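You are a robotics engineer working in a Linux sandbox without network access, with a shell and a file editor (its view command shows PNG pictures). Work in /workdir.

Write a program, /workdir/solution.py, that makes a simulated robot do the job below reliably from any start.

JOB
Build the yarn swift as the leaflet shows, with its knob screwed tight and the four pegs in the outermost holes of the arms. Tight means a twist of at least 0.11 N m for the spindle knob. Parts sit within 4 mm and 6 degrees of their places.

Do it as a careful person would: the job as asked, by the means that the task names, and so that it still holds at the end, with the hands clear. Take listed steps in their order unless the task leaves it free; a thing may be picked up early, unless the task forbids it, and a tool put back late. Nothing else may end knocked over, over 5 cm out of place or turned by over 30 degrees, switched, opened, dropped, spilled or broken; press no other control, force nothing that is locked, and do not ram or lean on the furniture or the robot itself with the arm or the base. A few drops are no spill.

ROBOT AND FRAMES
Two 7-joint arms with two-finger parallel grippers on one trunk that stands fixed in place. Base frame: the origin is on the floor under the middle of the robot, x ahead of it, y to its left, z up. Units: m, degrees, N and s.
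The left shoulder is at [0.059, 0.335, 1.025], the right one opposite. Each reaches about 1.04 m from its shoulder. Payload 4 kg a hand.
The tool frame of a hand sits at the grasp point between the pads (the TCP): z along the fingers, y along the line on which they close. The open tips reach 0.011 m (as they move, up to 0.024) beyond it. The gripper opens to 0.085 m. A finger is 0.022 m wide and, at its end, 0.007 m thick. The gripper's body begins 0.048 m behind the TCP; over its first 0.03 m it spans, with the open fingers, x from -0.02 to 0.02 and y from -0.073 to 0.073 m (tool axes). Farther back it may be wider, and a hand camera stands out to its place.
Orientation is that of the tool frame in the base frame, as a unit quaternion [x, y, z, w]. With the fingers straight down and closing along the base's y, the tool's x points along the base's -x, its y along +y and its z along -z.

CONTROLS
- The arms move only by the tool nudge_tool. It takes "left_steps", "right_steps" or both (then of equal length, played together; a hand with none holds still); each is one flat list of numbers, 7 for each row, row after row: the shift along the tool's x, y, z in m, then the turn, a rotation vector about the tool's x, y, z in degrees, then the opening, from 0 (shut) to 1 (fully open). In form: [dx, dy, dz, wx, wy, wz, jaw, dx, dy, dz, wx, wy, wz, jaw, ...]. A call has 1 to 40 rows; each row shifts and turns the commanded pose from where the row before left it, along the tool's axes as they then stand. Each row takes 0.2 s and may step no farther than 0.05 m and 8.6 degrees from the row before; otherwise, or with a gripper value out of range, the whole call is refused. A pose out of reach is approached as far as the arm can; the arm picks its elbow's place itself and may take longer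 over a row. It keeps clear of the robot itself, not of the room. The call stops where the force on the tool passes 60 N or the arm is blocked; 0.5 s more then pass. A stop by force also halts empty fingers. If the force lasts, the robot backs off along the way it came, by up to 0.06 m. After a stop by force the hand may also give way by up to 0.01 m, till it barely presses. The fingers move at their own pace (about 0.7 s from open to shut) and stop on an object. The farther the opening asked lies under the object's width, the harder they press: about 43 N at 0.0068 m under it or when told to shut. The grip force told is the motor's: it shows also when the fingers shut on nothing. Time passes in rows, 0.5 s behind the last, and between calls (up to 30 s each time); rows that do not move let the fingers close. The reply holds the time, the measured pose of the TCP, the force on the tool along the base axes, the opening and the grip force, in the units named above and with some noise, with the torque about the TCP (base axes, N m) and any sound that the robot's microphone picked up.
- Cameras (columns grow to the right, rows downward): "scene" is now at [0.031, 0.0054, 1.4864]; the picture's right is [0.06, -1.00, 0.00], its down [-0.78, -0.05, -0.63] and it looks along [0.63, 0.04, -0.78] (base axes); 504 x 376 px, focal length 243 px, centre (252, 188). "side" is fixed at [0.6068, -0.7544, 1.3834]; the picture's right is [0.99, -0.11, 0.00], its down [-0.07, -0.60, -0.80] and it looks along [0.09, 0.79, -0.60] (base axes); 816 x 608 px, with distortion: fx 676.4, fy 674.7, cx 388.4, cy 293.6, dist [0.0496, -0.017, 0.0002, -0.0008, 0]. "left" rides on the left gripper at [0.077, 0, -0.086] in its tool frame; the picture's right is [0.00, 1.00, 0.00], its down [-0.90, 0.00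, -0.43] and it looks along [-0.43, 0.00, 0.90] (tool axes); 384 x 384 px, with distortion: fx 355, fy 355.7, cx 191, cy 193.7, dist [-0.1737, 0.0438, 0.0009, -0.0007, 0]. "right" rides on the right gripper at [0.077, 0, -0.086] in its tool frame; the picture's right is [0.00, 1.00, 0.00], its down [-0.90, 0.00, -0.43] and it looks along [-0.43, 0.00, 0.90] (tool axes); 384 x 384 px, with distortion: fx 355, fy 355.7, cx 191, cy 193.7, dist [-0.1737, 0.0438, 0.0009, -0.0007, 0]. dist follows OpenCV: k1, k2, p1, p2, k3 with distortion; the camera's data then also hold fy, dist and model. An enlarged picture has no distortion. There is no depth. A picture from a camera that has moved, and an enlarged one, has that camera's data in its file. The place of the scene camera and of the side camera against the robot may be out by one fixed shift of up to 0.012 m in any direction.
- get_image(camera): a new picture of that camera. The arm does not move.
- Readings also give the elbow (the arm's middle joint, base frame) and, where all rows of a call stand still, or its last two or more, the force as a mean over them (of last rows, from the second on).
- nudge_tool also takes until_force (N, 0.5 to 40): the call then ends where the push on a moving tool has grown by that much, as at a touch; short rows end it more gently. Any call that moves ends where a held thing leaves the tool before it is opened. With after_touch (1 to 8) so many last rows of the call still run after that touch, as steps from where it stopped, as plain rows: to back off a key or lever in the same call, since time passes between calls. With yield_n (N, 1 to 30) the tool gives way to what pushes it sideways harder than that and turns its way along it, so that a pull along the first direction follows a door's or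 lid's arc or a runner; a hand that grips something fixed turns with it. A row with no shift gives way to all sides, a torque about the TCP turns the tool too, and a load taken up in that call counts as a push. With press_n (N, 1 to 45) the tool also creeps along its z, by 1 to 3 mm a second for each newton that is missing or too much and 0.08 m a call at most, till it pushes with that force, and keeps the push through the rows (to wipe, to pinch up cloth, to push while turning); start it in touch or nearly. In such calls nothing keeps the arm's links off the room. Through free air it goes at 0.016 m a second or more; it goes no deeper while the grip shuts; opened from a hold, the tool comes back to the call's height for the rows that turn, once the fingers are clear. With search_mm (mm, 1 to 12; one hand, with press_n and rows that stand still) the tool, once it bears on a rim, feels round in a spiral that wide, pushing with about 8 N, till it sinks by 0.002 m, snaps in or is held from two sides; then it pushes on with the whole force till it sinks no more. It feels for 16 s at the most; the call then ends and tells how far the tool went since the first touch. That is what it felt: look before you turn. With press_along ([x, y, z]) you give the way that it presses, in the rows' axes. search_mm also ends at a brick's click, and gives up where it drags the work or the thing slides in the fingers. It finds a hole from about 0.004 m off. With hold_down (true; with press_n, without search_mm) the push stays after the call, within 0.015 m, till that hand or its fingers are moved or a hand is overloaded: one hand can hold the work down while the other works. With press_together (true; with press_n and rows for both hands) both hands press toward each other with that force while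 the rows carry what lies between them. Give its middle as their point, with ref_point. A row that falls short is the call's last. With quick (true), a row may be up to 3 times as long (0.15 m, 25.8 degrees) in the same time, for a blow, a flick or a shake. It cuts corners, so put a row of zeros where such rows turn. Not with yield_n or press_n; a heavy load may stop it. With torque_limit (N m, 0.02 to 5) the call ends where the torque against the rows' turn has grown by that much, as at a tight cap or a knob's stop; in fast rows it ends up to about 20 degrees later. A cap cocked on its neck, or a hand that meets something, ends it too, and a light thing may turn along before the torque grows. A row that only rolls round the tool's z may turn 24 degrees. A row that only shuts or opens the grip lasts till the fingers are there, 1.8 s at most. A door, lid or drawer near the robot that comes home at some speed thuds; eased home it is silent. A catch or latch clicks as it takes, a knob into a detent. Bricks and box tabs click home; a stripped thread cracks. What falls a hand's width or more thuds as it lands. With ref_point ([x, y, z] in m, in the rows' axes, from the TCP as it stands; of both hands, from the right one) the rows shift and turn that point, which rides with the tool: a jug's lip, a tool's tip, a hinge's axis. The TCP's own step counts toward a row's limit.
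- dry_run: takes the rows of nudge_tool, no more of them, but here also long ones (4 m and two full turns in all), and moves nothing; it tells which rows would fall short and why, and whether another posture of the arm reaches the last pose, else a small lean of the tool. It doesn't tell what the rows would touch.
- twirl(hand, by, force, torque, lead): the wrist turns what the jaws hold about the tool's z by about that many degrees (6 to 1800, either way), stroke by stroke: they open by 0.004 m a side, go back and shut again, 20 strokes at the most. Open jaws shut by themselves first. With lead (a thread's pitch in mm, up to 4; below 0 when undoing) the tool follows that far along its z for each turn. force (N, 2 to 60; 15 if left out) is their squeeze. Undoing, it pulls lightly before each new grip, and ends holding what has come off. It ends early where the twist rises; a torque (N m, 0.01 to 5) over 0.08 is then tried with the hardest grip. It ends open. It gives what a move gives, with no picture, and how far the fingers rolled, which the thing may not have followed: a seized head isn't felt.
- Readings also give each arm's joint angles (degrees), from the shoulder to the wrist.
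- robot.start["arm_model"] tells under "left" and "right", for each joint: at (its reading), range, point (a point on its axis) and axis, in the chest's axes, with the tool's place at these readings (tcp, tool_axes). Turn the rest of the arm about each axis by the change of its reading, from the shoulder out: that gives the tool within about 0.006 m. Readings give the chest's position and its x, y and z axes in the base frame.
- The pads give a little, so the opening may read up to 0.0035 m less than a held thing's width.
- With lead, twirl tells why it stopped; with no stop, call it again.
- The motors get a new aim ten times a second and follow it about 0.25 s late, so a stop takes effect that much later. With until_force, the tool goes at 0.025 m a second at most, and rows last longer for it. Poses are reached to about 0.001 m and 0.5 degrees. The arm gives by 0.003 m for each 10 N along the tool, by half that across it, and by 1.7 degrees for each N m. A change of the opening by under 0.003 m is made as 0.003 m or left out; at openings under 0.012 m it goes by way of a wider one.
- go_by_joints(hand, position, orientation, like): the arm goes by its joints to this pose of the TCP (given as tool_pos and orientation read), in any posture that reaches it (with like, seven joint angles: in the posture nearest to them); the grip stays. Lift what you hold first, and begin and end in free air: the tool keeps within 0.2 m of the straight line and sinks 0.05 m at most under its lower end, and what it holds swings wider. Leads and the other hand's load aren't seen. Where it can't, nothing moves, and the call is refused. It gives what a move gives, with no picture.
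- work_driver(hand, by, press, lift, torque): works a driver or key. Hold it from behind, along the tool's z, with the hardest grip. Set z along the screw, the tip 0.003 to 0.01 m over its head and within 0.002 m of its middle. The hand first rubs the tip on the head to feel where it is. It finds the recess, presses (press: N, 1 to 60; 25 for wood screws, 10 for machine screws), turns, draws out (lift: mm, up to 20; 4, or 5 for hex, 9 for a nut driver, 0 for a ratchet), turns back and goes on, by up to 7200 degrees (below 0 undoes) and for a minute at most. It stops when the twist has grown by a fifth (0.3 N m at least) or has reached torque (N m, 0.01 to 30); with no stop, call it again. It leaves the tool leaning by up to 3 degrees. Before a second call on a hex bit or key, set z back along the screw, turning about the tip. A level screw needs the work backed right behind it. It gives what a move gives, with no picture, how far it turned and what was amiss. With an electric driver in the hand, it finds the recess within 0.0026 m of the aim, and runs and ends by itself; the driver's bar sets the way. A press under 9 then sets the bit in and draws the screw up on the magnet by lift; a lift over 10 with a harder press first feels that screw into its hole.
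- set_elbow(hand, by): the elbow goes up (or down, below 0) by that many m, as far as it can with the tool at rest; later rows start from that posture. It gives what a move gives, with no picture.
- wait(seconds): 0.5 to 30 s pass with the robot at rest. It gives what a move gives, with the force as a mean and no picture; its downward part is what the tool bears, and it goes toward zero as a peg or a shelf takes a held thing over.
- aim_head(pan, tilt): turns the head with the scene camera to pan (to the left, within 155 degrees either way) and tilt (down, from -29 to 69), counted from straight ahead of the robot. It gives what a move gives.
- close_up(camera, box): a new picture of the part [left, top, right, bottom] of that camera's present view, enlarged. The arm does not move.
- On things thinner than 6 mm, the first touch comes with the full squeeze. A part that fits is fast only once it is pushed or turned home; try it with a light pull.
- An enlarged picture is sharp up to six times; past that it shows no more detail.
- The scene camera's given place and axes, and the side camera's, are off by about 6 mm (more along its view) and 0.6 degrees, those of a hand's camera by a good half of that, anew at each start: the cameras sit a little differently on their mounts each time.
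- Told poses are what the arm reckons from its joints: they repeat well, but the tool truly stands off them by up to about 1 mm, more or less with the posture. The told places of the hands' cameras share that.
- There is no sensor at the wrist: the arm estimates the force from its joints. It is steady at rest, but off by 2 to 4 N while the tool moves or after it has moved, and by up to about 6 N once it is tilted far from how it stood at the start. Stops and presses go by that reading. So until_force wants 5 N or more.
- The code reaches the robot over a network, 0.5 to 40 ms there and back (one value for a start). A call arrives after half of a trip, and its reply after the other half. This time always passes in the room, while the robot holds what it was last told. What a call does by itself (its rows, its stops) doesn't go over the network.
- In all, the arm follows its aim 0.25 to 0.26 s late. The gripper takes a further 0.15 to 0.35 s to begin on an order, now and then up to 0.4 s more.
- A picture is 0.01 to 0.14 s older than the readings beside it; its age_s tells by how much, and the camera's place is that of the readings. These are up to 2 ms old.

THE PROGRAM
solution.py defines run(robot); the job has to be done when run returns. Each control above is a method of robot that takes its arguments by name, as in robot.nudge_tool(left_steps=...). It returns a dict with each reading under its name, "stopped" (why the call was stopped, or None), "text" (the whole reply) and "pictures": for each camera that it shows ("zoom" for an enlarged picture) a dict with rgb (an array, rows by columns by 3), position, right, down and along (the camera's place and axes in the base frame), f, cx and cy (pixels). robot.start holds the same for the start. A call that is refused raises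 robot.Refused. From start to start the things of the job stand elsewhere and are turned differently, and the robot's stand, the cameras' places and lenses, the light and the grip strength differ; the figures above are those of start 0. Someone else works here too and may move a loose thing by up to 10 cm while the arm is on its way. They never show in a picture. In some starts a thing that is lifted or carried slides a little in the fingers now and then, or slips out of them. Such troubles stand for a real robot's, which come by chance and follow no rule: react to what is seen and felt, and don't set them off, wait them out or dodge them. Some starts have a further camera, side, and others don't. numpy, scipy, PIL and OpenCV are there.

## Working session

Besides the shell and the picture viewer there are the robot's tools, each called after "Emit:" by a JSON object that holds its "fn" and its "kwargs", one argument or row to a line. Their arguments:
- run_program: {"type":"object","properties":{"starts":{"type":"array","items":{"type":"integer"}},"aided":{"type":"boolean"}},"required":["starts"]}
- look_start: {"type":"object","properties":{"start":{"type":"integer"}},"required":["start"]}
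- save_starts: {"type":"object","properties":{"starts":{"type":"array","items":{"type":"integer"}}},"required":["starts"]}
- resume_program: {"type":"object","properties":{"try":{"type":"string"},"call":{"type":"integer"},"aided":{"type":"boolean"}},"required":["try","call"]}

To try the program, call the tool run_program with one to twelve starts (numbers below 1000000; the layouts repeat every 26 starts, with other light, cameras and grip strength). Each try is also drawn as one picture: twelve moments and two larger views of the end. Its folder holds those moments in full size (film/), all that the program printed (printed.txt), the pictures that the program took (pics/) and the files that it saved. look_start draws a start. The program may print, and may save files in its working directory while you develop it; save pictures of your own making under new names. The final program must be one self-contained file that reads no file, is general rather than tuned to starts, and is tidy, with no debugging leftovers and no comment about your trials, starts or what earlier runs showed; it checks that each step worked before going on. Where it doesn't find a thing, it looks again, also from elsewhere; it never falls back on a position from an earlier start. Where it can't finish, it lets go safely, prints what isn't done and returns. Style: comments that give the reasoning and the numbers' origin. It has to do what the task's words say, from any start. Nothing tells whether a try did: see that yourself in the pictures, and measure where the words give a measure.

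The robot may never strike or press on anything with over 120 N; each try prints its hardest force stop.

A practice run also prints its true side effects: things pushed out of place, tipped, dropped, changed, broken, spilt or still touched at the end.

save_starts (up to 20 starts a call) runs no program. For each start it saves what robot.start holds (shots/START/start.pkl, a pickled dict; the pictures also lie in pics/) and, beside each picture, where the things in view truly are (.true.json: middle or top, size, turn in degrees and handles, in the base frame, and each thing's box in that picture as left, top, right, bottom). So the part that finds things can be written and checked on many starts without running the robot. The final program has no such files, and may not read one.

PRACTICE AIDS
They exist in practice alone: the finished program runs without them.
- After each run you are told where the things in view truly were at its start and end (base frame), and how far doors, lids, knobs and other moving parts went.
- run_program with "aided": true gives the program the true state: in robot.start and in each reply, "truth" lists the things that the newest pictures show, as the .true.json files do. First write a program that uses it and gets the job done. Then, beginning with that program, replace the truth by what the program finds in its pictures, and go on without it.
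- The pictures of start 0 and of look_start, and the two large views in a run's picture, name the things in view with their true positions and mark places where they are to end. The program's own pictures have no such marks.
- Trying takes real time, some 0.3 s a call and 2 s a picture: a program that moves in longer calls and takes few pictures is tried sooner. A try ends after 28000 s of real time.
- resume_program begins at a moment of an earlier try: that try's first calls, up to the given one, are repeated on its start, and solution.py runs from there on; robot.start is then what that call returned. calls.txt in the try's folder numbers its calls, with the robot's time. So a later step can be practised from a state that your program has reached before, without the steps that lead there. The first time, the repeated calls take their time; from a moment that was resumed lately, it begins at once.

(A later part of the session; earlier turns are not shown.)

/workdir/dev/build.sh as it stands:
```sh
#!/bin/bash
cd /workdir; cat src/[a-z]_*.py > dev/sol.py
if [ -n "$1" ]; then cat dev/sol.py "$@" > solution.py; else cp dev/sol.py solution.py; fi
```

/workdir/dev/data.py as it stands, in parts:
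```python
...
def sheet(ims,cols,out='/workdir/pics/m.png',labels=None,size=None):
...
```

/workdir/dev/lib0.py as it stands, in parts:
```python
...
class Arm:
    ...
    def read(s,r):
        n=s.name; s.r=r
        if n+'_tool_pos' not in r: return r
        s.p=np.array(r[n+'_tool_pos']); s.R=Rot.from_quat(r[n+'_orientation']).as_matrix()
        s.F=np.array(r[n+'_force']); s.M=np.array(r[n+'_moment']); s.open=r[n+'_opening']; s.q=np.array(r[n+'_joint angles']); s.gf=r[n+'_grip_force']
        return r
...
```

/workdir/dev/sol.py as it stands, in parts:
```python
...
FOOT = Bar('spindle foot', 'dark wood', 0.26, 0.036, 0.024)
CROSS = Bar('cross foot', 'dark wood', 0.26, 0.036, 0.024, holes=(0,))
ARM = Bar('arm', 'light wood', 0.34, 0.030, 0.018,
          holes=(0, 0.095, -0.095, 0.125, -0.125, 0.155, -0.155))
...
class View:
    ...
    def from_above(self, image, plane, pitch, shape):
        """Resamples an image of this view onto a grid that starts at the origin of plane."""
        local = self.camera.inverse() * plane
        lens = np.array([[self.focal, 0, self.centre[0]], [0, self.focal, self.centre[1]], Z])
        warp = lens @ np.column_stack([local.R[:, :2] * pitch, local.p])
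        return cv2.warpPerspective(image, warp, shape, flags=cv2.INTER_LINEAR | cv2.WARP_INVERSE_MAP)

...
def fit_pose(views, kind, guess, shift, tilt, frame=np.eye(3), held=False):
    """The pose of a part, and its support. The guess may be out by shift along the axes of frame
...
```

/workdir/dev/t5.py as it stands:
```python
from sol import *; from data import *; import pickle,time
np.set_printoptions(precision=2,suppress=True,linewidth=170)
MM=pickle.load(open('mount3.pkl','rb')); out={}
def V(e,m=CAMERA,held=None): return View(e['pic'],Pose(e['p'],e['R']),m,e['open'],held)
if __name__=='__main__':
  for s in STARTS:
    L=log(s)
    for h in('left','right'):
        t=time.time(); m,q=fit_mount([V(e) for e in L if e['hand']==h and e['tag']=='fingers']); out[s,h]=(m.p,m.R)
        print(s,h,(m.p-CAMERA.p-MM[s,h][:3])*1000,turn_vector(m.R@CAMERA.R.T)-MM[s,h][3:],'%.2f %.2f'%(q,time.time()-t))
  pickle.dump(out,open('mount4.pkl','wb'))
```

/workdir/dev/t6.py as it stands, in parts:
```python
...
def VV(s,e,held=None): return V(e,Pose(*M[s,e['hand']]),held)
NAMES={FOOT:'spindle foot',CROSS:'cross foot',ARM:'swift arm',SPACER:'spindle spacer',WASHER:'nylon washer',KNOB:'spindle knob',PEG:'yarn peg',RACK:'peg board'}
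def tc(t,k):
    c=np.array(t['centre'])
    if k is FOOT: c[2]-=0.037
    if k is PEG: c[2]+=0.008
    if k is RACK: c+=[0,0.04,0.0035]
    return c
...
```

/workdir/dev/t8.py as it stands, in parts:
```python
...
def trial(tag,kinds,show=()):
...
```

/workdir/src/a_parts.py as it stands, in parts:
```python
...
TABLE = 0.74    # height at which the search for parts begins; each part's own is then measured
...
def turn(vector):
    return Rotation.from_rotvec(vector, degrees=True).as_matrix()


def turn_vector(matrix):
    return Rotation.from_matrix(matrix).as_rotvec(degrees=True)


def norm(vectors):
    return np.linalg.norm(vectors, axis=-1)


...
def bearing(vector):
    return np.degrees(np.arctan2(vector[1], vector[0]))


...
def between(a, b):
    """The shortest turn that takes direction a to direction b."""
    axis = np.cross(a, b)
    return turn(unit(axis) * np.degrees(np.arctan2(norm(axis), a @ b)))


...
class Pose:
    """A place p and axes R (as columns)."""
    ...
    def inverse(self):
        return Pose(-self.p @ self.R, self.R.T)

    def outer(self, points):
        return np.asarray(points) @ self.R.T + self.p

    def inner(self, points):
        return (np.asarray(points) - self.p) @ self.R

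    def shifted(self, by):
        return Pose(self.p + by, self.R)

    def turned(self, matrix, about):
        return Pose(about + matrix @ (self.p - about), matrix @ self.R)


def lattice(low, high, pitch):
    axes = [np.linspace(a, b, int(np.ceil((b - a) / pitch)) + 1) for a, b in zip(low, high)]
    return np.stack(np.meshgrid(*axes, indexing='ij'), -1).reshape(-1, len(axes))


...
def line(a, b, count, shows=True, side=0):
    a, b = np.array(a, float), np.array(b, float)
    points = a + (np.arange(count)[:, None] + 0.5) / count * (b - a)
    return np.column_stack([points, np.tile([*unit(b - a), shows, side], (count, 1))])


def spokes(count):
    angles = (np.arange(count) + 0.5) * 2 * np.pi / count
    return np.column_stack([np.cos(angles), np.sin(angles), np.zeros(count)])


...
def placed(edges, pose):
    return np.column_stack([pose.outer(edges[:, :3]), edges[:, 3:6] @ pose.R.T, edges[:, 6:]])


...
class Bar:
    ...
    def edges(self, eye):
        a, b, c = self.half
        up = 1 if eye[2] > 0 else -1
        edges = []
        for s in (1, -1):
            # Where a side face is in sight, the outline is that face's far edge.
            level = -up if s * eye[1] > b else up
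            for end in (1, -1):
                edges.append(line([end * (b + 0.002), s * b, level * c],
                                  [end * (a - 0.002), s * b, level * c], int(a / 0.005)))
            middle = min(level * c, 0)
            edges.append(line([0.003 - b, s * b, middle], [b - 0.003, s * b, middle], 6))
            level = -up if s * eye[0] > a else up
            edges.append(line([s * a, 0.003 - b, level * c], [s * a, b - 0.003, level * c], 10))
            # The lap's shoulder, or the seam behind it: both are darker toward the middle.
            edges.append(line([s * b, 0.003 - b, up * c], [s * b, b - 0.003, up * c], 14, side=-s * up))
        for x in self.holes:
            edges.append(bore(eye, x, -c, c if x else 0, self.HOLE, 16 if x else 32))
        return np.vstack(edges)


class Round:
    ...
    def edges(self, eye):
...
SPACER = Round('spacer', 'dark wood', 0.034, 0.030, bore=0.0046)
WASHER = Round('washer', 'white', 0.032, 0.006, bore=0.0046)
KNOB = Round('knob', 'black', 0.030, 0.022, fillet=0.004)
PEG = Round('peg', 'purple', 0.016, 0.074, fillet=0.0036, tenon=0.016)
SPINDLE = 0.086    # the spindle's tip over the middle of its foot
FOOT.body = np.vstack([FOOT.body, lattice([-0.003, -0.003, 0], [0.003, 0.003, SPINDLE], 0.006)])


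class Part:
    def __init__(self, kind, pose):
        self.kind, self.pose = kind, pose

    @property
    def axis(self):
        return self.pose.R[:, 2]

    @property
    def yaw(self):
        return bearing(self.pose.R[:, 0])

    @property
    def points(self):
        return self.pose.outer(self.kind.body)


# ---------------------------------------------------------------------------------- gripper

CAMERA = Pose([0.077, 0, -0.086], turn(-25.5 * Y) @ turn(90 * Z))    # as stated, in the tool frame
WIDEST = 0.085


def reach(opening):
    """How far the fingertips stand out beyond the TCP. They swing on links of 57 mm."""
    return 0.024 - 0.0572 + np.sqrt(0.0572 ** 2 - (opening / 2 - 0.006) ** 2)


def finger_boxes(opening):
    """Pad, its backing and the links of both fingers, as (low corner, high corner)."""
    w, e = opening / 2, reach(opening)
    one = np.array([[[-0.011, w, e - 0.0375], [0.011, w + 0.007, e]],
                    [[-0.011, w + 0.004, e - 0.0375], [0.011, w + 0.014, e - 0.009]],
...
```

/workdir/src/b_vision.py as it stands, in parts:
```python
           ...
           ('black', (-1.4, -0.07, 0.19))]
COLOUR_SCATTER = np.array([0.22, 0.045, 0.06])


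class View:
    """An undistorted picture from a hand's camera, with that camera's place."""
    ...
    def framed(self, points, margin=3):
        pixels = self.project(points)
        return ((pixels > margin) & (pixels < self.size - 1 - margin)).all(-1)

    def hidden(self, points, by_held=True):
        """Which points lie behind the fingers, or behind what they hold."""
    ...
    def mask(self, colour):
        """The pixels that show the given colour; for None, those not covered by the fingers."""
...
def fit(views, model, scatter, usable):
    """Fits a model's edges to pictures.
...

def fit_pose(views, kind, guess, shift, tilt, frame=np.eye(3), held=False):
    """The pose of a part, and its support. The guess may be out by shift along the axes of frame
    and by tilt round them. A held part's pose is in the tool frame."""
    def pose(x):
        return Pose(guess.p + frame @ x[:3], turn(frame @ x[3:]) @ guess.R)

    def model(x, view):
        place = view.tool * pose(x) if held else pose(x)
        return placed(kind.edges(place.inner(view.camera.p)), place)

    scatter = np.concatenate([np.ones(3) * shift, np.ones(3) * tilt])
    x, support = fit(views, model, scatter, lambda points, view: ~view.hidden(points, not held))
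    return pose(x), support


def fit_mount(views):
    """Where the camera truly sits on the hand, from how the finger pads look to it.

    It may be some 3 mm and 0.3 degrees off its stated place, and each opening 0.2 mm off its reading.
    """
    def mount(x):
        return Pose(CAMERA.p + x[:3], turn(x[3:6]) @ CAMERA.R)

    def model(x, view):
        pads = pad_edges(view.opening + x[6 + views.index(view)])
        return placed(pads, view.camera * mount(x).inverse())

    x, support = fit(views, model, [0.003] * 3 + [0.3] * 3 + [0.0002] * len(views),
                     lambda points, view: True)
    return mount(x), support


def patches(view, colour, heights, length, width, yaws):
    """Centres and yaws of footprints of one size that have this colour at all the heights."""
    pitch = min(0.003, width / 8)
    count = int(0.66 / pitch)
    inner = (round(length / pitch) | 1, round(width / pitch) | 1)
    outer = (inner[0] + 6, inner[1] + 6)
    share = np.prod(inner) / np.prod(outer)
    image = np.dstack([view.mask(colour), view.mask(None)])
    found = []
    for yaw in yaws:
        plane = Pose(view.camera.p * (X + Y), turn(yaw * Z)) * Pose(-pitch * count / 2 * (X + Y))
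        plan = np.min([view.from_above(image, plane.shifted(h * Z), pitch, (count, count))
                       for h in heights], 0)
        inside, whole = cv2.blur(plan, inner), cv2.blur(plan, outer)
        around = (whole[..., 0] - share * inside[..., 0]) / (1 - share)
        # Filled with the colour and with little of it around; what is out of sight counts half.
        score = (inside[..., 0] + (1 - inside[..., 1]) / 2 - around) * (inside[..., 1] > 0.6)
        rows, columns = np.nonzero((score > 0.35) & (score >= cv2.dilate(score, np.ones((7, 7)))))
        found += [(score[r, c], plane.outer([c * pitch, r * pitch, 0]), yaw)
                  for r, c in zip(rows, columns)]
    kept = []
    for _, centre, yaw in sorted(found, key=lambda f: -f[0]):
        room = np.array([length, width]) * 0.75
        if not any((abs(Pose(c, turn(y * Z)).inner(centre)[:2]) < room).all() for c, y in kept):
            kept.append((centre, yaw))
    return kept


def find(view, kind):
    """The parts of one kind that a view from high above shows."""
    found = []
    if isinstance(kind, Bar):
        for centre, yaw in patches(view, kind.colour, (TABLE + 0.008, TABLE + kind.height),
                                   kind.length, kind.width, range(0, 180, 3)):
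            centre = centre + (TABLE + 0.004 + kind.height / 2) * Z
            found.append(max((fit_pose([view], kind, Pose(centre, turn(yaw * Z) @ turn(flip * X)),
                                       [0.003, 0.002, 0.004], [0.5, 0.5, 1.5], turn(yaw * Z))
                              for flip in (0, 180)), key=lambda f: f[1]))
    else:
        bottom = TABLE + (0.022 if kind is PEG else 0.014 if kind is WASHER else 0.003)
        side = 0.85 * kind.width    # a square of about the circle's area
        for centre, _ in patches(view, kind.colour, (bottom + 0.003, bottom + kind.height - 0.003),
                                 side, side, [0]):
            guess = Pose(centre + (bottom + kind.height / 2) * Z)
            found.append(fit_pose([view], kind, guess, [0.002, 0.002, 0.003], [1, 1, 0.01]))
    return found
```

```bash
cd /workdir/dev; ./build.sh; cat > t10.py <<'E'
from t6 import *
# profile across the lap's shoulders / seams, top face
ims=[]
for s in (5,9,2):
  for e in log(s):
    if e['tag'] not in ('cross foot carried','swift arm carried','spindle foot carried'): continue
    n=e['tag'][:-8]; k={'cross foot':CROSS,'swift arm':ARM,'spindle foot':FOOT}[n]
    t=min([t for t in e['truth'] if t['name']==n],key=lambda t:norm(np.array(t['centre'])[:2]-e['p'][:2])); c=tc(t,k); v=VV(s,e)
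    Rt=turn(t['yaw']*Z)@turn(180*X*(t['tilt']>90 or k is CROSS)); g=v.tool.inverse()*Pose(c,Rt); g.p[1]=0
    p,q=fit_pose([v],k,g,[.003,.0003,.003],[.3,2,.3],held=True); w=v.tool*p
    up=np.sign(w.R[2,2]); R=w.R if up>0 else w.R@turn(180*X)
    if R[:,0]@v.tool.R[:,0]<0: R=R@turn(180*Z)
    pl=Pose(w.p,R)*Pose([-.025,-.02,k.height/2])
    im=v.from_above(v.rgb,pl,.000125,(400,320)).clip(0,255); im=(im/np.percentile(im,97)*255).clip(0,255).astype(np.uint8)
    for x in(-1,1): im[:30,int(200+x*k.width/2/.000125)]=(255,0,0)
    if len(ims)<8: ims.append(im)
sheet(ims,4)
E
python3 t10.py
```

```text
(no output)
```

View /workdir/pics/m.png

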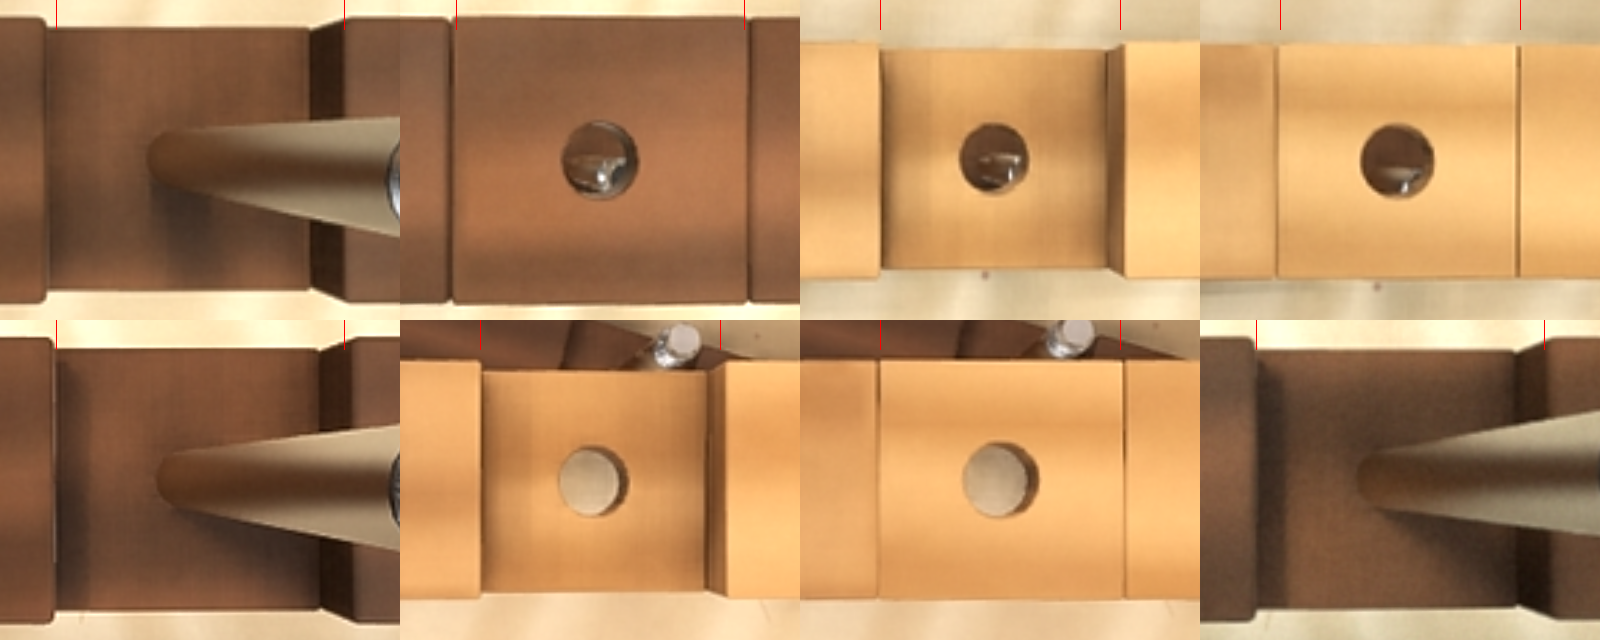

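```bash
cd /workdir; python3 - <<'E'
p='src/a_parts.py'; s=open(p).read()
s=s.replace("""            edges.append(line([s * b, 0.003 - b, up * c], [s * b, b - 0.003, up * c], 14, side=-s * up))
""","""            lap = s * (b + 0.0005)
            edges.append(line([lap, 0.003 - b, up * c], [lap, b - 0.003, up * c], 14, side=-s * up))
""")
open(p,'w').write(s)
E
cd dev; ./build.sh; cat > t11.py <<'E'
from t8 import *
for tag in('near','carried'): trial(tag,[FOOT,CROSS,ARM])
E
python3 t11.py
```

```text
near spindle foot  10 [ 0.24  0.02 -0.15 -0.3  -0.26  0.93] [0.52 0.68 0.99 0.25 0.39 0.02] 0.89
near cross foot    10 [-0.2  -0.11  0.07  0.15  0.19  0.79] [0.38 0.82 0.6  0.2  0.54 0.04] 0.69
near arm           22 [-0.17  0.3   0.66  0.06 -0.03  0.9 ] [1.08 0.92 0.79 0.11 0.38 0.1 ] 0.49
  tilted 1 swift arm 179 [-1.59 -0.26] [-0.32  0.55  0.51] 0.81
  tilted 2 swift arm 179 [-0.32  0.22] [-0.97 -0.58  0.75] 0.91
  tilted 8 swift arm 179 [-1.03 -0.57] [-0.69  0.17  1.59] 0.71
  tilted 9 swift arm 179 [-0.25 -0.32] [ 0.08 -0.58  0.71] 0.87
  tilted 15 swift arm 179 [-0.88  0.06] [-0.3  -0.16  1.67] 0.92
carried spindle foot  10 [ 0.28  0.22 -0.21 -0.97 -0.14  0.85] [0.59 0.49 0.53 0.66 0.24 0.03] 0.79
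carried cross foot    8 [ 0.25  0.09  0.42 -1.05 -0.05  0.73] [0.26 0.62 1.43 1.1  0.22 0.05] 0.69
carried arm           14 [-0.15  0.07  0.43 -0.13 -0.04  0.92] [0.56 0.51 0.65 0.52 0.15 0.03] 0.86
```

```bash
cd /workdir; for f in runs/013_*/printed.txt; do grep -E "^(spindle|cross|swift|nylon|yarn)" $f | python3 -c "
import sys,re
for l in sys.stdin:
    n=l[:l.index(' (') if ' (' in l else 10]
    v=re.findall(r'\(\[([-\d., ]+)\], (\d+)\)',l)
    v=[[float(x) for x in a.split(',')]+[float(b)] for a,b in v]
    if len(v)==3 and max(abs(a-b) for u in v[1:] for a,b in zip(u,v[0]))>1.5: print('$f'[9:16],l.strip())
"; done; grep -E "cross foot" runs/013_start9/printed.txt
```

```text
start1/ cross foot ([47.0, -1.0, 34.0], 0) ([46.0, -0.0, 34.0], 0) ([46.0, 1.0, 34.0], 0) 0.0359
start21 spindle foot ([63.0, 1.0, 7.0], 0) ([63.0, 0.0, 7.0], 0) ([62.0, 1.0, 5.0], 0) 0.036
start9/ cross foot ([47.0, -0.0, 34.0], 0) ([13.0, -0.0, 120.0], 0) ([13.0, -0.0, 120.0], 0) 0.0057
cross foot ([47.0, -0.0, 34.0], 0) ([13.0, -0.0, 120.0], 0) ([13.0, -0.0, 120.0], 0) 0.0057
SLIPPED cross foot [0.6519 0.1735 0.8666] ['head pan, tilt: [-6.9, 57.5]', 'stopped in row 4 (left hand): the held thing left the tool; the commanded pose is now the measured one']
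```

```bash
cd /workdir; df -h /workdir | tail -1; du -sh runs; python3 - <<'E'
import pickle
d=pickle.load(open('shots/3/start.pkl','rb')); print({k:(v if k!='rgb' else v.shape) for k,v in d['pictures']['left'].items()}); print(d['chest position'],d['chest axes'])
L=pickle.load(open('runs/013_start5/log.pkl','rb'))
for e in L[:5]: print(e['tag'],{k:(v if k!='rgb' else v.shape) for k,v in e['pic'].items() if k in('f','cx','cy','rgb')})
for s in range(26):
    d=pickle.load(open(f'shots/{s}/start.pkl','rb')); print(d['chest position'],d['chest axes'][0],round(d['pictures']['left']['f']),d['pictures']['left']['dist'][0],d['pictures']['left']['rgb'].shape[:2],end=' | ')
E
head -c 900 runs/013_start5/calls.txt
```

```text
/dev/vda        252G  2.0G   80G   3% /
497M	runs
{'position': array([0.4156, 0.2273, 1.1173]), 'right': array([ 0.0016,  1.    , -0.002 ]), 'down': array([ 9.025e-01, -6.000e-04,  4.308e-01]), 'along': array([ 0.4308, -0.0025, -0.9025]), 'f': 355.0, 'cx': 191.0, 'cy': 193.7, 'fy': 355.7, 'dist': array([-0.1737,  0.0438,  0.0009, -0.0007,  0.    ]), 'model': 'radial', 'age_s': 0.109, 'rgb': (384, 384, 3)}
[0.0002, 0.0001, 1.025] [[1.0, 0.0, 0.0], [0.0, 1.0, 0.0], [0.0, 0.0, 1.0]]
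over {'f': 317.6, 'cx': 190.4, 'cy': 194.4, 'rgb': (384, 384, 3)}
over {'f': 317.6, 'cx': 190.4, 'cy': 194.4, 'rgb': (384, 384, 3)}
fingers {'f': 493.8, 'cx': 190.0, 'cy': 96.5, 'rgb': (384, 384, 3)}
fingers {'f': 493.8, 'cx': 190.0, 'cy': 96.5, 'rgb': (384, 384, 3)}
over {'f': 317.6, 'cx': 190.4, 'cy': 194.4, 'rgb': (384, 384, 3)}
[0.0, 0.0001, 1.0247] [1.0, 0.0, 0.0] 355 -0.1737 (384, 384) | [-0.0, 0.0001, 1.0247] [1.0, 0.0, 0.0] 355 -0.1737 (384, 384) | [-0.0001, 0.0, 1.0249] [1.0, 0.0, 0.0] 355 -0.1737 (384, 384) | [0.0002, 0.0001, 1.025] [1.0, 0.0, 0.0] 355 -0.1737 (384, 384) | [0.0001, 0.0001, 1.0248] [1.0, 0.0, 0.0] 355 -0.1737 (384, 384) | [-0.0001, 0.0001, 1.0247] [1.0, 0.0, 0.0] 355 -0.1737 (384, 384) | [-0.0001, 0.0001, 1.0249] [1.0, 0.0, 0.0] 355 -0.1737 (384, 384) | [0.0, -0.0001, 1.0247] [1.0, 0.0, 0.0] 355 -0.1737 (384, 384) | [0.0002, 0.0001, 1.0246] [1.0, 0.0, 0.0] 355 -0.1737 (384, 384) | [0.0001, 0.0001, 1.0246] [1.0, 0.0, 0.0] 355 -0.1737 (384, 384) | [0.0001, 0.0002, 1.0247] [1.0, 0.0, 0.0] 355 -0.1737 (384, 384) | [-0.0, 0.0001, 1.0249] [1.0, 0.0, 0.0] 355 -0.1737 (384, 384) | [0.0, -0.0001, 1.0248] [1.0, 0.0, 0.0] 355 -0.1737 (384, 384) | [-0.0, 0.0, 1.0249] [1.0, 0.0, 0.0] 355 -0.1737 (384, 384) | [-0.0, 0.0001, 1.0248] [1.0, 0.0, 0.0] 355 -0.1737 (384, 384) | [0.0001, -0.0002, 1.0249] [1.0, 0.0, 0.0] 355 -0.1737 (384, 384) | [-0.0001, 0.0, 1.0248] [1.0, 0.0, 0.0] 355 -0.1737 (384, 384) | [0.0001, -0.0001, 1.0248] [1.0, 0.0, 0.0] 355 -0.1737 (384, 384) | [-0.0, 0.0, 1.0247] [1.0, 0.0, 0.0] 355 -0.1737 (384, 384) | [-0.0, 0.0001, 1.0246] [1.0, 0.0, 0.0] 355 -0.1737 (384, 384) | [0.0002, -0.0001, 1.0248] [1.0, 0.0, 0.0] 355 -0.1737 (384, 384) | [0.0, 0.0001, 1.0248] [1.0, 0.0, 0.0] 355 -0.1737 (384, 384) | [-0.0001, 0.0001, 1.0247] [1.0, 0.0, 0.0] 355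 -0.1737 (384, 384) | [-0.0, -0.0, 1.0249] [1.0, 0.0, 0.0] 355 -0.1737 (384, 384) | [-0.0002, 0.0001, 1.0247] [1.0, 0.0, 0.0] 355 -0.1737 (384, 384) | [-0.0001, 0.0001, 1.025] [1.0, 0.0, 0.0] 355 -0.1737 (384, 384) | 1 8.1 s go_by_joints
2 16.5 s go_by_joints
3 17.6 s nudge_tool
4 17.6 s close_up
5 19.6 s nudge_tool
6 19.6 s close_up
7 21.3 s nudge_tool
8 21.3 s close_up
9 22.6 s nudge_tool
10 22.7 s close_up
11 24.2 s nudge_tool
12 26.9 s nudge_tool
13 27.8 s nudge_tool
14 27.8 s close_up
15 30.0 s nudge_tool
16 30.0 s close_up
17 31.3 s nudge_tool
18 31.4 s close_up
19 32.5 s nudge_tool
20 32.5 s close_up
21 34.0 s nudge_tool
22 36.0 s nudge_tool
23 36.0 s get_image
24 38.3 s nudge_tool
25 38.3 s close_up
26 39.4 s nudge_tool
27 41.1 s nudge_tool
28 41.1 s close_up
29 42.2 s nudge_tool
30 44.2 s nudge_tool
31 44.2 s close_up
32 45.9 s nudge_tool
33 45.9 s close_up
34 46.8 s nudge_tool
35 46.8 s close_up
36 47.6 s nudge_tool
37 49.6 s nudge_tool
38 50.7 s nudge_tool
39 52.0 s nudge_tool
40 52.0 s close_up
41 54.2 s nudge_tool
42 55.7 s nudge_tool
43 55.8 s close_up
44 56.5 s nudge_tool
45 57.4 s nud
```

```bash
cd /workdir; python3 - <<'E'
p='src/a_parts.py'; s=open(p).read()
s=s.replace("""            edges.append(line([lap, 0.003 - b, up * c], [lap, b - 0.003, up * c], 14, side=-s * up))
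""","""            edges.append(line([lap, 0.003 - b, up * c], [lap, b - 0.003, up * c], 10 + 4 * up,
                              side=-s * up))
""")
s=s.replace('''def lattice(low''','''def blend(a, b, share):
    """The pose part of the way from a to b."""
    return Pose(a.p + share * (b.p - a.p), a.R @ turn(share * turn_vector(a.R.T @ b.R)))


def lattice(low''')
old=s[s.index("class Part:"):s.index("# ---------------------------------------------------------------------------------- gripper")]
new='''class Part:
    """A part as last seen. Its trust is the share of its edges that the picture bore out."""

    def __init__(self, kind, pose, trust=1.0):
        self.kind, self.pose, self.trust = kind, pose, trust

    @property
    def points(self):
        return self.pose.outer(self.kind.body)

    @property
    def yaw(self):
        return bearing(self.pose.R[:, 0])

    @property
    def flipped(self):
        return isinstance(self.kind, Bar) and self.pose.R[2, 2] < 0

    @property
    def tilt(self):
        return np.degrees(np.arccos(min(abs(self.pose.R[2, 2]), 1)))

    def levelled(self):
        """The same, with a tilt taken out that is within the error of measuring it."""
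        if self.tilt > (2 if isinstance(self.kind, Bar) else 6):
            return self
        axis = self.pose.R[:, 2]
        return Part(self.kind, self.pose.turned(between(axis, np.sign(axis[2]) * Z), self.pose.p),
                    self.trust)


'''
s=s.replace(old,new)
s=s.replace("FOOT.body = np","KIT = {FOOT: 1, CROSS: 1, ARM: 2, SPACER: 1, WASHER: 2, KNOB: 1, PEG: 4}\nFOOT.body = np")
open(p,'w').write(s)

p='src/b_vision.py'; s=open(p).read()
old=s[s.index("def fit_pose("):s.index("def fit_mount(")]
new='''def fit_part(views, part, shift, tilt, frame=np.eye(3), pivot=None, held=False):
    """A part's pose made exact. It may have been out by shift along the axes of frame, and by tilt
    round them at the pivot. A held part's pose is in the tool frame."""
    def pose(x):
        about = part.pose.p if pivot is None else pivot
        return part.pose.turned(turn(frame @ x[3:]), about).shifted(frame @ x[:3])

    def model(x, view):
        place = view.tool * pose(x) if held else pose(x)
        return placed(part.kind.edges(place.inner(view.camera.p)), place)

    scatter = np.concatenate([np.ones(3) * shift, np.ones(3) * tilt])
    x, support = fit(views, model, scatter, lambda points, view: ~view.hidden(points, not held))
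    return Part(part.kind, pose(x), support)


def refit(views, part, shift=0.003):
    """Fits a part that is at rest. A spacer or knob that doesn't fit upright may be leaning on the
    edge of a board."""
    if isinstance(part.kind, Bar):
        return fit_part(views, part, shift, [0.7, 0.7, 1.5], turn(part.yaw * Z))
    best = fit_part(views, part, shift, [2, 2, 0.01])
    if best.trust < 0.75 and part.kind in (SPACER, KNOB):
        for way in spokes(6):
            other = fit_part(views, Part(part.kind, Pose(part.pose.p, turn(14 * way))), shift,
                             [5, 5, 0.01])
            best = other if other.trust > best.trust + 0.05 else best
    return best


'''
s=s.replace(old,new)
s=s.replace("(score > 0.35)","(score > 0.5)")
old=s[s.index("def find("):]
new='''def has_hole(view, bar):
    """Whether a dark bar has a hole in its middle, and not the spindle. The darkest spot there has
    at most a quarter of the wood's brightness in a hole, at least half of it on the spindle."""
    top = Pose(bar.pose.p + bar.kind.half[2] * Z, turn(bar.yaw * Z)) * Pose([-0.06, -0.012, 0])
    grey = view.from_above(view.rgb.mean(2), top, 0.001, (121, 25))
    return cv2.blur(grey, (4, 4))[8:17, 56:65].min() < 0.37 * np.median(grey)


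def find(view, kind):
    """The parts of one kind that a view from high above shows."""
    found = []
    if isinstance(kind, Bar):
        for centre, yaw in patches(view, kind.colour, (TABLE + 0.008, TABLE + kind.height),
                                   kind.length, kind.width, range(0, 180, 3)):
            guess = Pose(centre + (TABLE + 0.004 + kind.height / 2) * Z, turn(yaw * Z))
            bar = max((refit([view], Part(kind, guess * Pose(0 * Z, turn(flip * X))))
                       for flip in (0, 180)), key=lambda part: part.trust)
            if kind is ARM or has_hole(view, bar) == (kind is CROSS):
                found.append(bar)
    else:
        # Pegs stand in their rack, washers lie on posts, the others on a board or on the table.
        bottom = TABLE + (0.022 if kind is PEG else 0.014 if kind is WASHER else 0.003)
        side = 0.85 * kind.width    # a square of about the circle's area
        for centre, _ in patches(view, kind.colour, (bottom + 0.003, bottom + kind.height - 0.003),
                                 side, side, [0]):
            if NEAREST < centre[0] < FARTHEST:
                found.append(refit([view], Part(kind, Pose(centre + (bottom + kind.height / 2) * Z))))
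    return [part for part in found if part.trust > 0.55]
'''
s=s.replace(old,new)
s=s.replace("COLOUR_SCATTER = np.array([0.22, 0.045, 0.06])\n","COLOUR_SCATTER = np.array([0.22, 0.045, 0.06])\n# Nearer than this is the robot's own base; farther, out of reach, the leaflet with its pictures.\nNEAREST, FARTHEST = 0.49, 0.88\n")
open(p,'w').write(s)
E
cd dev; ./build.sh; cat > t12.py <<'E'
from t6 import *
R=collections.defaultdict(list); T=0; maps=[]
for s in STARTS:
    bare=np.zeros((280,120),np.float32)
    for i,e in enumerate(log(s)):
        if e['tag']!='over': continue
        v=VV(s,e); bare=np.maximum(bare,v.from_above(v.mask('table'),Pose([.4,-.7,TABLE]),.005,(120,280)))
        for k in KIT:
            t0=time.time(); f=find(v,k); T+=time.time()-t0; ts=[t for t in e['truth'] if t['name']==NAMES[k]]; hit=set()
            for p in f:
                d=[norm(tc(t,k)[:2]-p.pose.p[:2]) for t in ts]
                if d and min(d)<0.008:
                    t=ts[int(np.argmin(d))]; hit.add(int(np.argmin(d))); R[k.name].append([*((p.pose.p-tc(t,k))*1000),p.trust,p.flipped==(t['tilt']>90 or k is CROSS)])
                    if k is SPACER and (t['tilt'] or p.tilt>4): print('lean',s,t['tilt'],p.tilt,p.trust)
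                else: print('false',s,i,k.name,p.pose.p*1000,'%.2f'%p.trust)
            for j,t in enumerate(ts):
                P=Pose(tc(t,k),turn(t['yaw']*Z)).outer(k.body)
                if j not in hit and (v.framed(P)&~v.hidden(P)).mean()>0.8: print('missed',s,i,k.name,t['centre'])
    maps.append(cv2.resize((bare*255).astype(np.uint8),None,fx=1.3,fy=1.3)[::-1])
print('time per view',T/40); sheet(maps,10)
for k,r in R.items(): r=np.array(r); print('%-20s'%k,len(r),r.mean(0),r.std(0),abs(r[:,:3]).max(0),r[:,3].min().round(2))
E
python3 t12.py
```

```text
false 1 0 spacer [689.76 220.79 759.85] 0.68
false 2 0 spindle foot [698.69 170.2  739.71] 0.80
missed 2 0 cross foot [0.705, 0.182, 0.758]
false 2 4 spindle foot [ 709.48 -101.51  752.98] 0.62
false 5 0 spacer [693.66 215.42 760.44] 0.64
false 5 1 spindle foot [695.7  219.26 756.48] 0.78
false 8 0 cross foot [703.32  82.28 755.57] 0.85
false 9 0 spacer [706.65 172.56 760.13] 0.69
lean 9 18 18.67593670329225 0.992
false 9 5 spindle foot [724.39 184.49 747.4 ] 0.65
false 15 1 spacer [711.38 -16.48 763.63] 0.65
lean 18 16 15.998440287526684 0.96
false 21 0 spindle foot [711.87  92.08 748.96] 0.63
lean 21 13 12.143542480938855 0.9838709677419355
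lean 21 13 12.06201233344599 0.9411764705882353
time per view 2.049150711297989
cross foot           11 [ 0.11 -0.25 -0.83  0.84  0.91] [0.35 1.13 0.57 0.1  0.29] [0.72 3.32 1.79] 0.56
arm                  20 [-0.37  0.38  0.21  0.9   0.95] [0.69 0.78 1.09 0.06 0.22] [2.28 1.74 3.62] 0.75
spindle foot         21 [-0.36 -0.07 -0.61  0.98  0.9 ] [0.44 1.25 1.78 0.02 0.29] [1.19 3.31 6.08] 0.91
spacer               11 [-1.58  0.02 -1.49  0.97  1.  ] [1.04 0.64 1.03 0.03 0.  ] [3.99 0.99 2.59] 0.91
washer               22 [-0.95 -0.22  1.61  0.96  1.  ] [0.81 0.53 1.26 0.04 0.  ] [2.67 1.23 4.76] 0.89
knob                 10 [-1.21 -0.09 -3.24  0.91  1.  ] [0.96 1.09 1.36 0.07 0.  ] [2.68 2.09 6.56] 0.78
peg                  46 [-0.72 -0.02 -2.15  0.97  1.  ] [0.77 0.92 1.37 0.04 0.  ] [2.1  3.66 5.03] 0.75
```

View /workdir/pics/m.png

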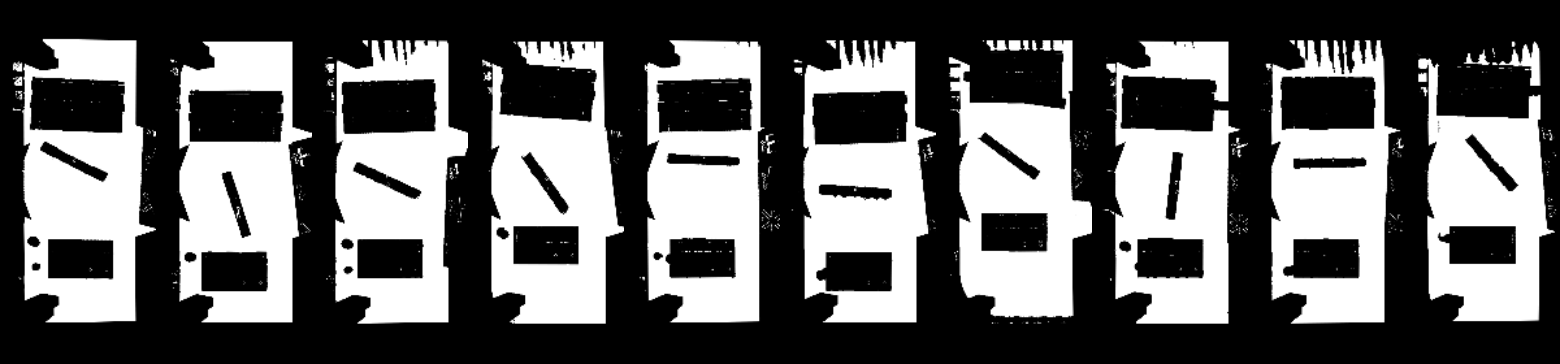

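```bash
cd /workdir/dev; cat > t13.py <<'E'
from t6 import *
rng=np.random.default_rng(0)
for tag in('far','near'):
  R=collections.defaultdict(list)
  for s in STARTS:
    for e in log(s):
      for k in(FOOT,CROSS,ARM):
        n=NAMES[k]
        if e['tag']!=n+' '+tag: continue
        ts=[t for t in e['truth'] if t['name']==n]
        if not ts: continue
        t=min(ts,key=lambda t:norm(np.array(t['centre'])[:2]-e['p'][:2])); c=tc(t,k); v=VV(s,e)
        if 10<t['tilt']<170: continue
        down=t['tilt']>90 or k is CROSS; g=Pose(c+rng.normal(0,.002,3),turn(t['yaw']*Z))
        up_,dn_=[refit([v],Part(kk,g*Pose(0*Z,turn(f*X)))).trust for kk,f in(((ARM,0),(ARM,180)) if k is ARM else((FOOT,0),(CROSS,180)))]
        R[n,down].append((dn_-up_)*(1 if down else -1))
  for k,r in R.items(): print(tag,k,np.sort(r)[:8],np.median(r))
E
python3 t13.py
```

```text
far ('spindle foot', False) [0.09 0.12 0.13 0.14 0.15 0.16 0.17 0.17] 0.15340909090909088
far ('cross foot', True) [0.05 0.07 0.07 0.08 0.09 0.09 0.1  0.12] 0.08836313124523903
far ('swift arm', False) [0.04 0.04 0.04 0.04 0.05 0.05 0.05 0.05] 0.0529988150949372
far ('swift arm', True) [-0.05  0.03  0.03  0.03  0.03  0.04  0.04  0.04] 0.040785200895943785
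near ('spindle foot', False) [0.21 0.24 0.24 0.24 0.28 0.3  0.3  0.31] 0.2883436008436008
near ('cross foot', True) [0.02 0.06 0.07 0.08 0.11 0.12 0.12 0.13] 0.11652276365729503
near ('swift arm', False) [0.11 0.11 0.11 0.12 0.12 0.14 0.15 0.15] 0.144579945799458
near ('swift arm', True) [0.06 0.08 0.08 0.09 0.1  0.13 0.13 0.14] 0.12509626653273065
```

```bash
cd /workdir; grep -h ">>" runs/0{08,09,10,11,12}*/printed.txt | grep -i -E "roll|twist|twirl" | cut -c1-700 | tail -6; grep -h -i "reach" runs/0*/printed.txt | cut -c1-400 | sort | uniq | head -8; grep -n "dry_run" dev/e*.py | cut -c1-300
```

```text
   >> ['fingers rolled: 0.0', 'strokes: 0', 'stopped: the jaws are shut, and hold nothing']
   >> ['fingers rolled: 0.0', 'strokes: 0', 'stopped: the jaws are shut, and hold nothing']
   >> ['fingers rolled: 720.0', 'strokes: 6']
   >> ['fingers rolled: 720.0', 'strokes: 6']
   >> ['fingers rolled: 720.0', 'strokes: 6']
   >> ['fingers rolled: 107.0', 'strokes: 3', 'stopped: the twist at the wrist rose to the torque asked for']
every row is in reach
every row is in reach dict_keys(['stopped', 'text', 'every row is in reach', 'truth', 'pictures'])
left hand would fall short: row 2, 3 (row 2: joint 7 at its end (1 is at the shoulder); short by 0.001 m and 50.0 degrees; another posture of the arm reaches the last pose)
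```

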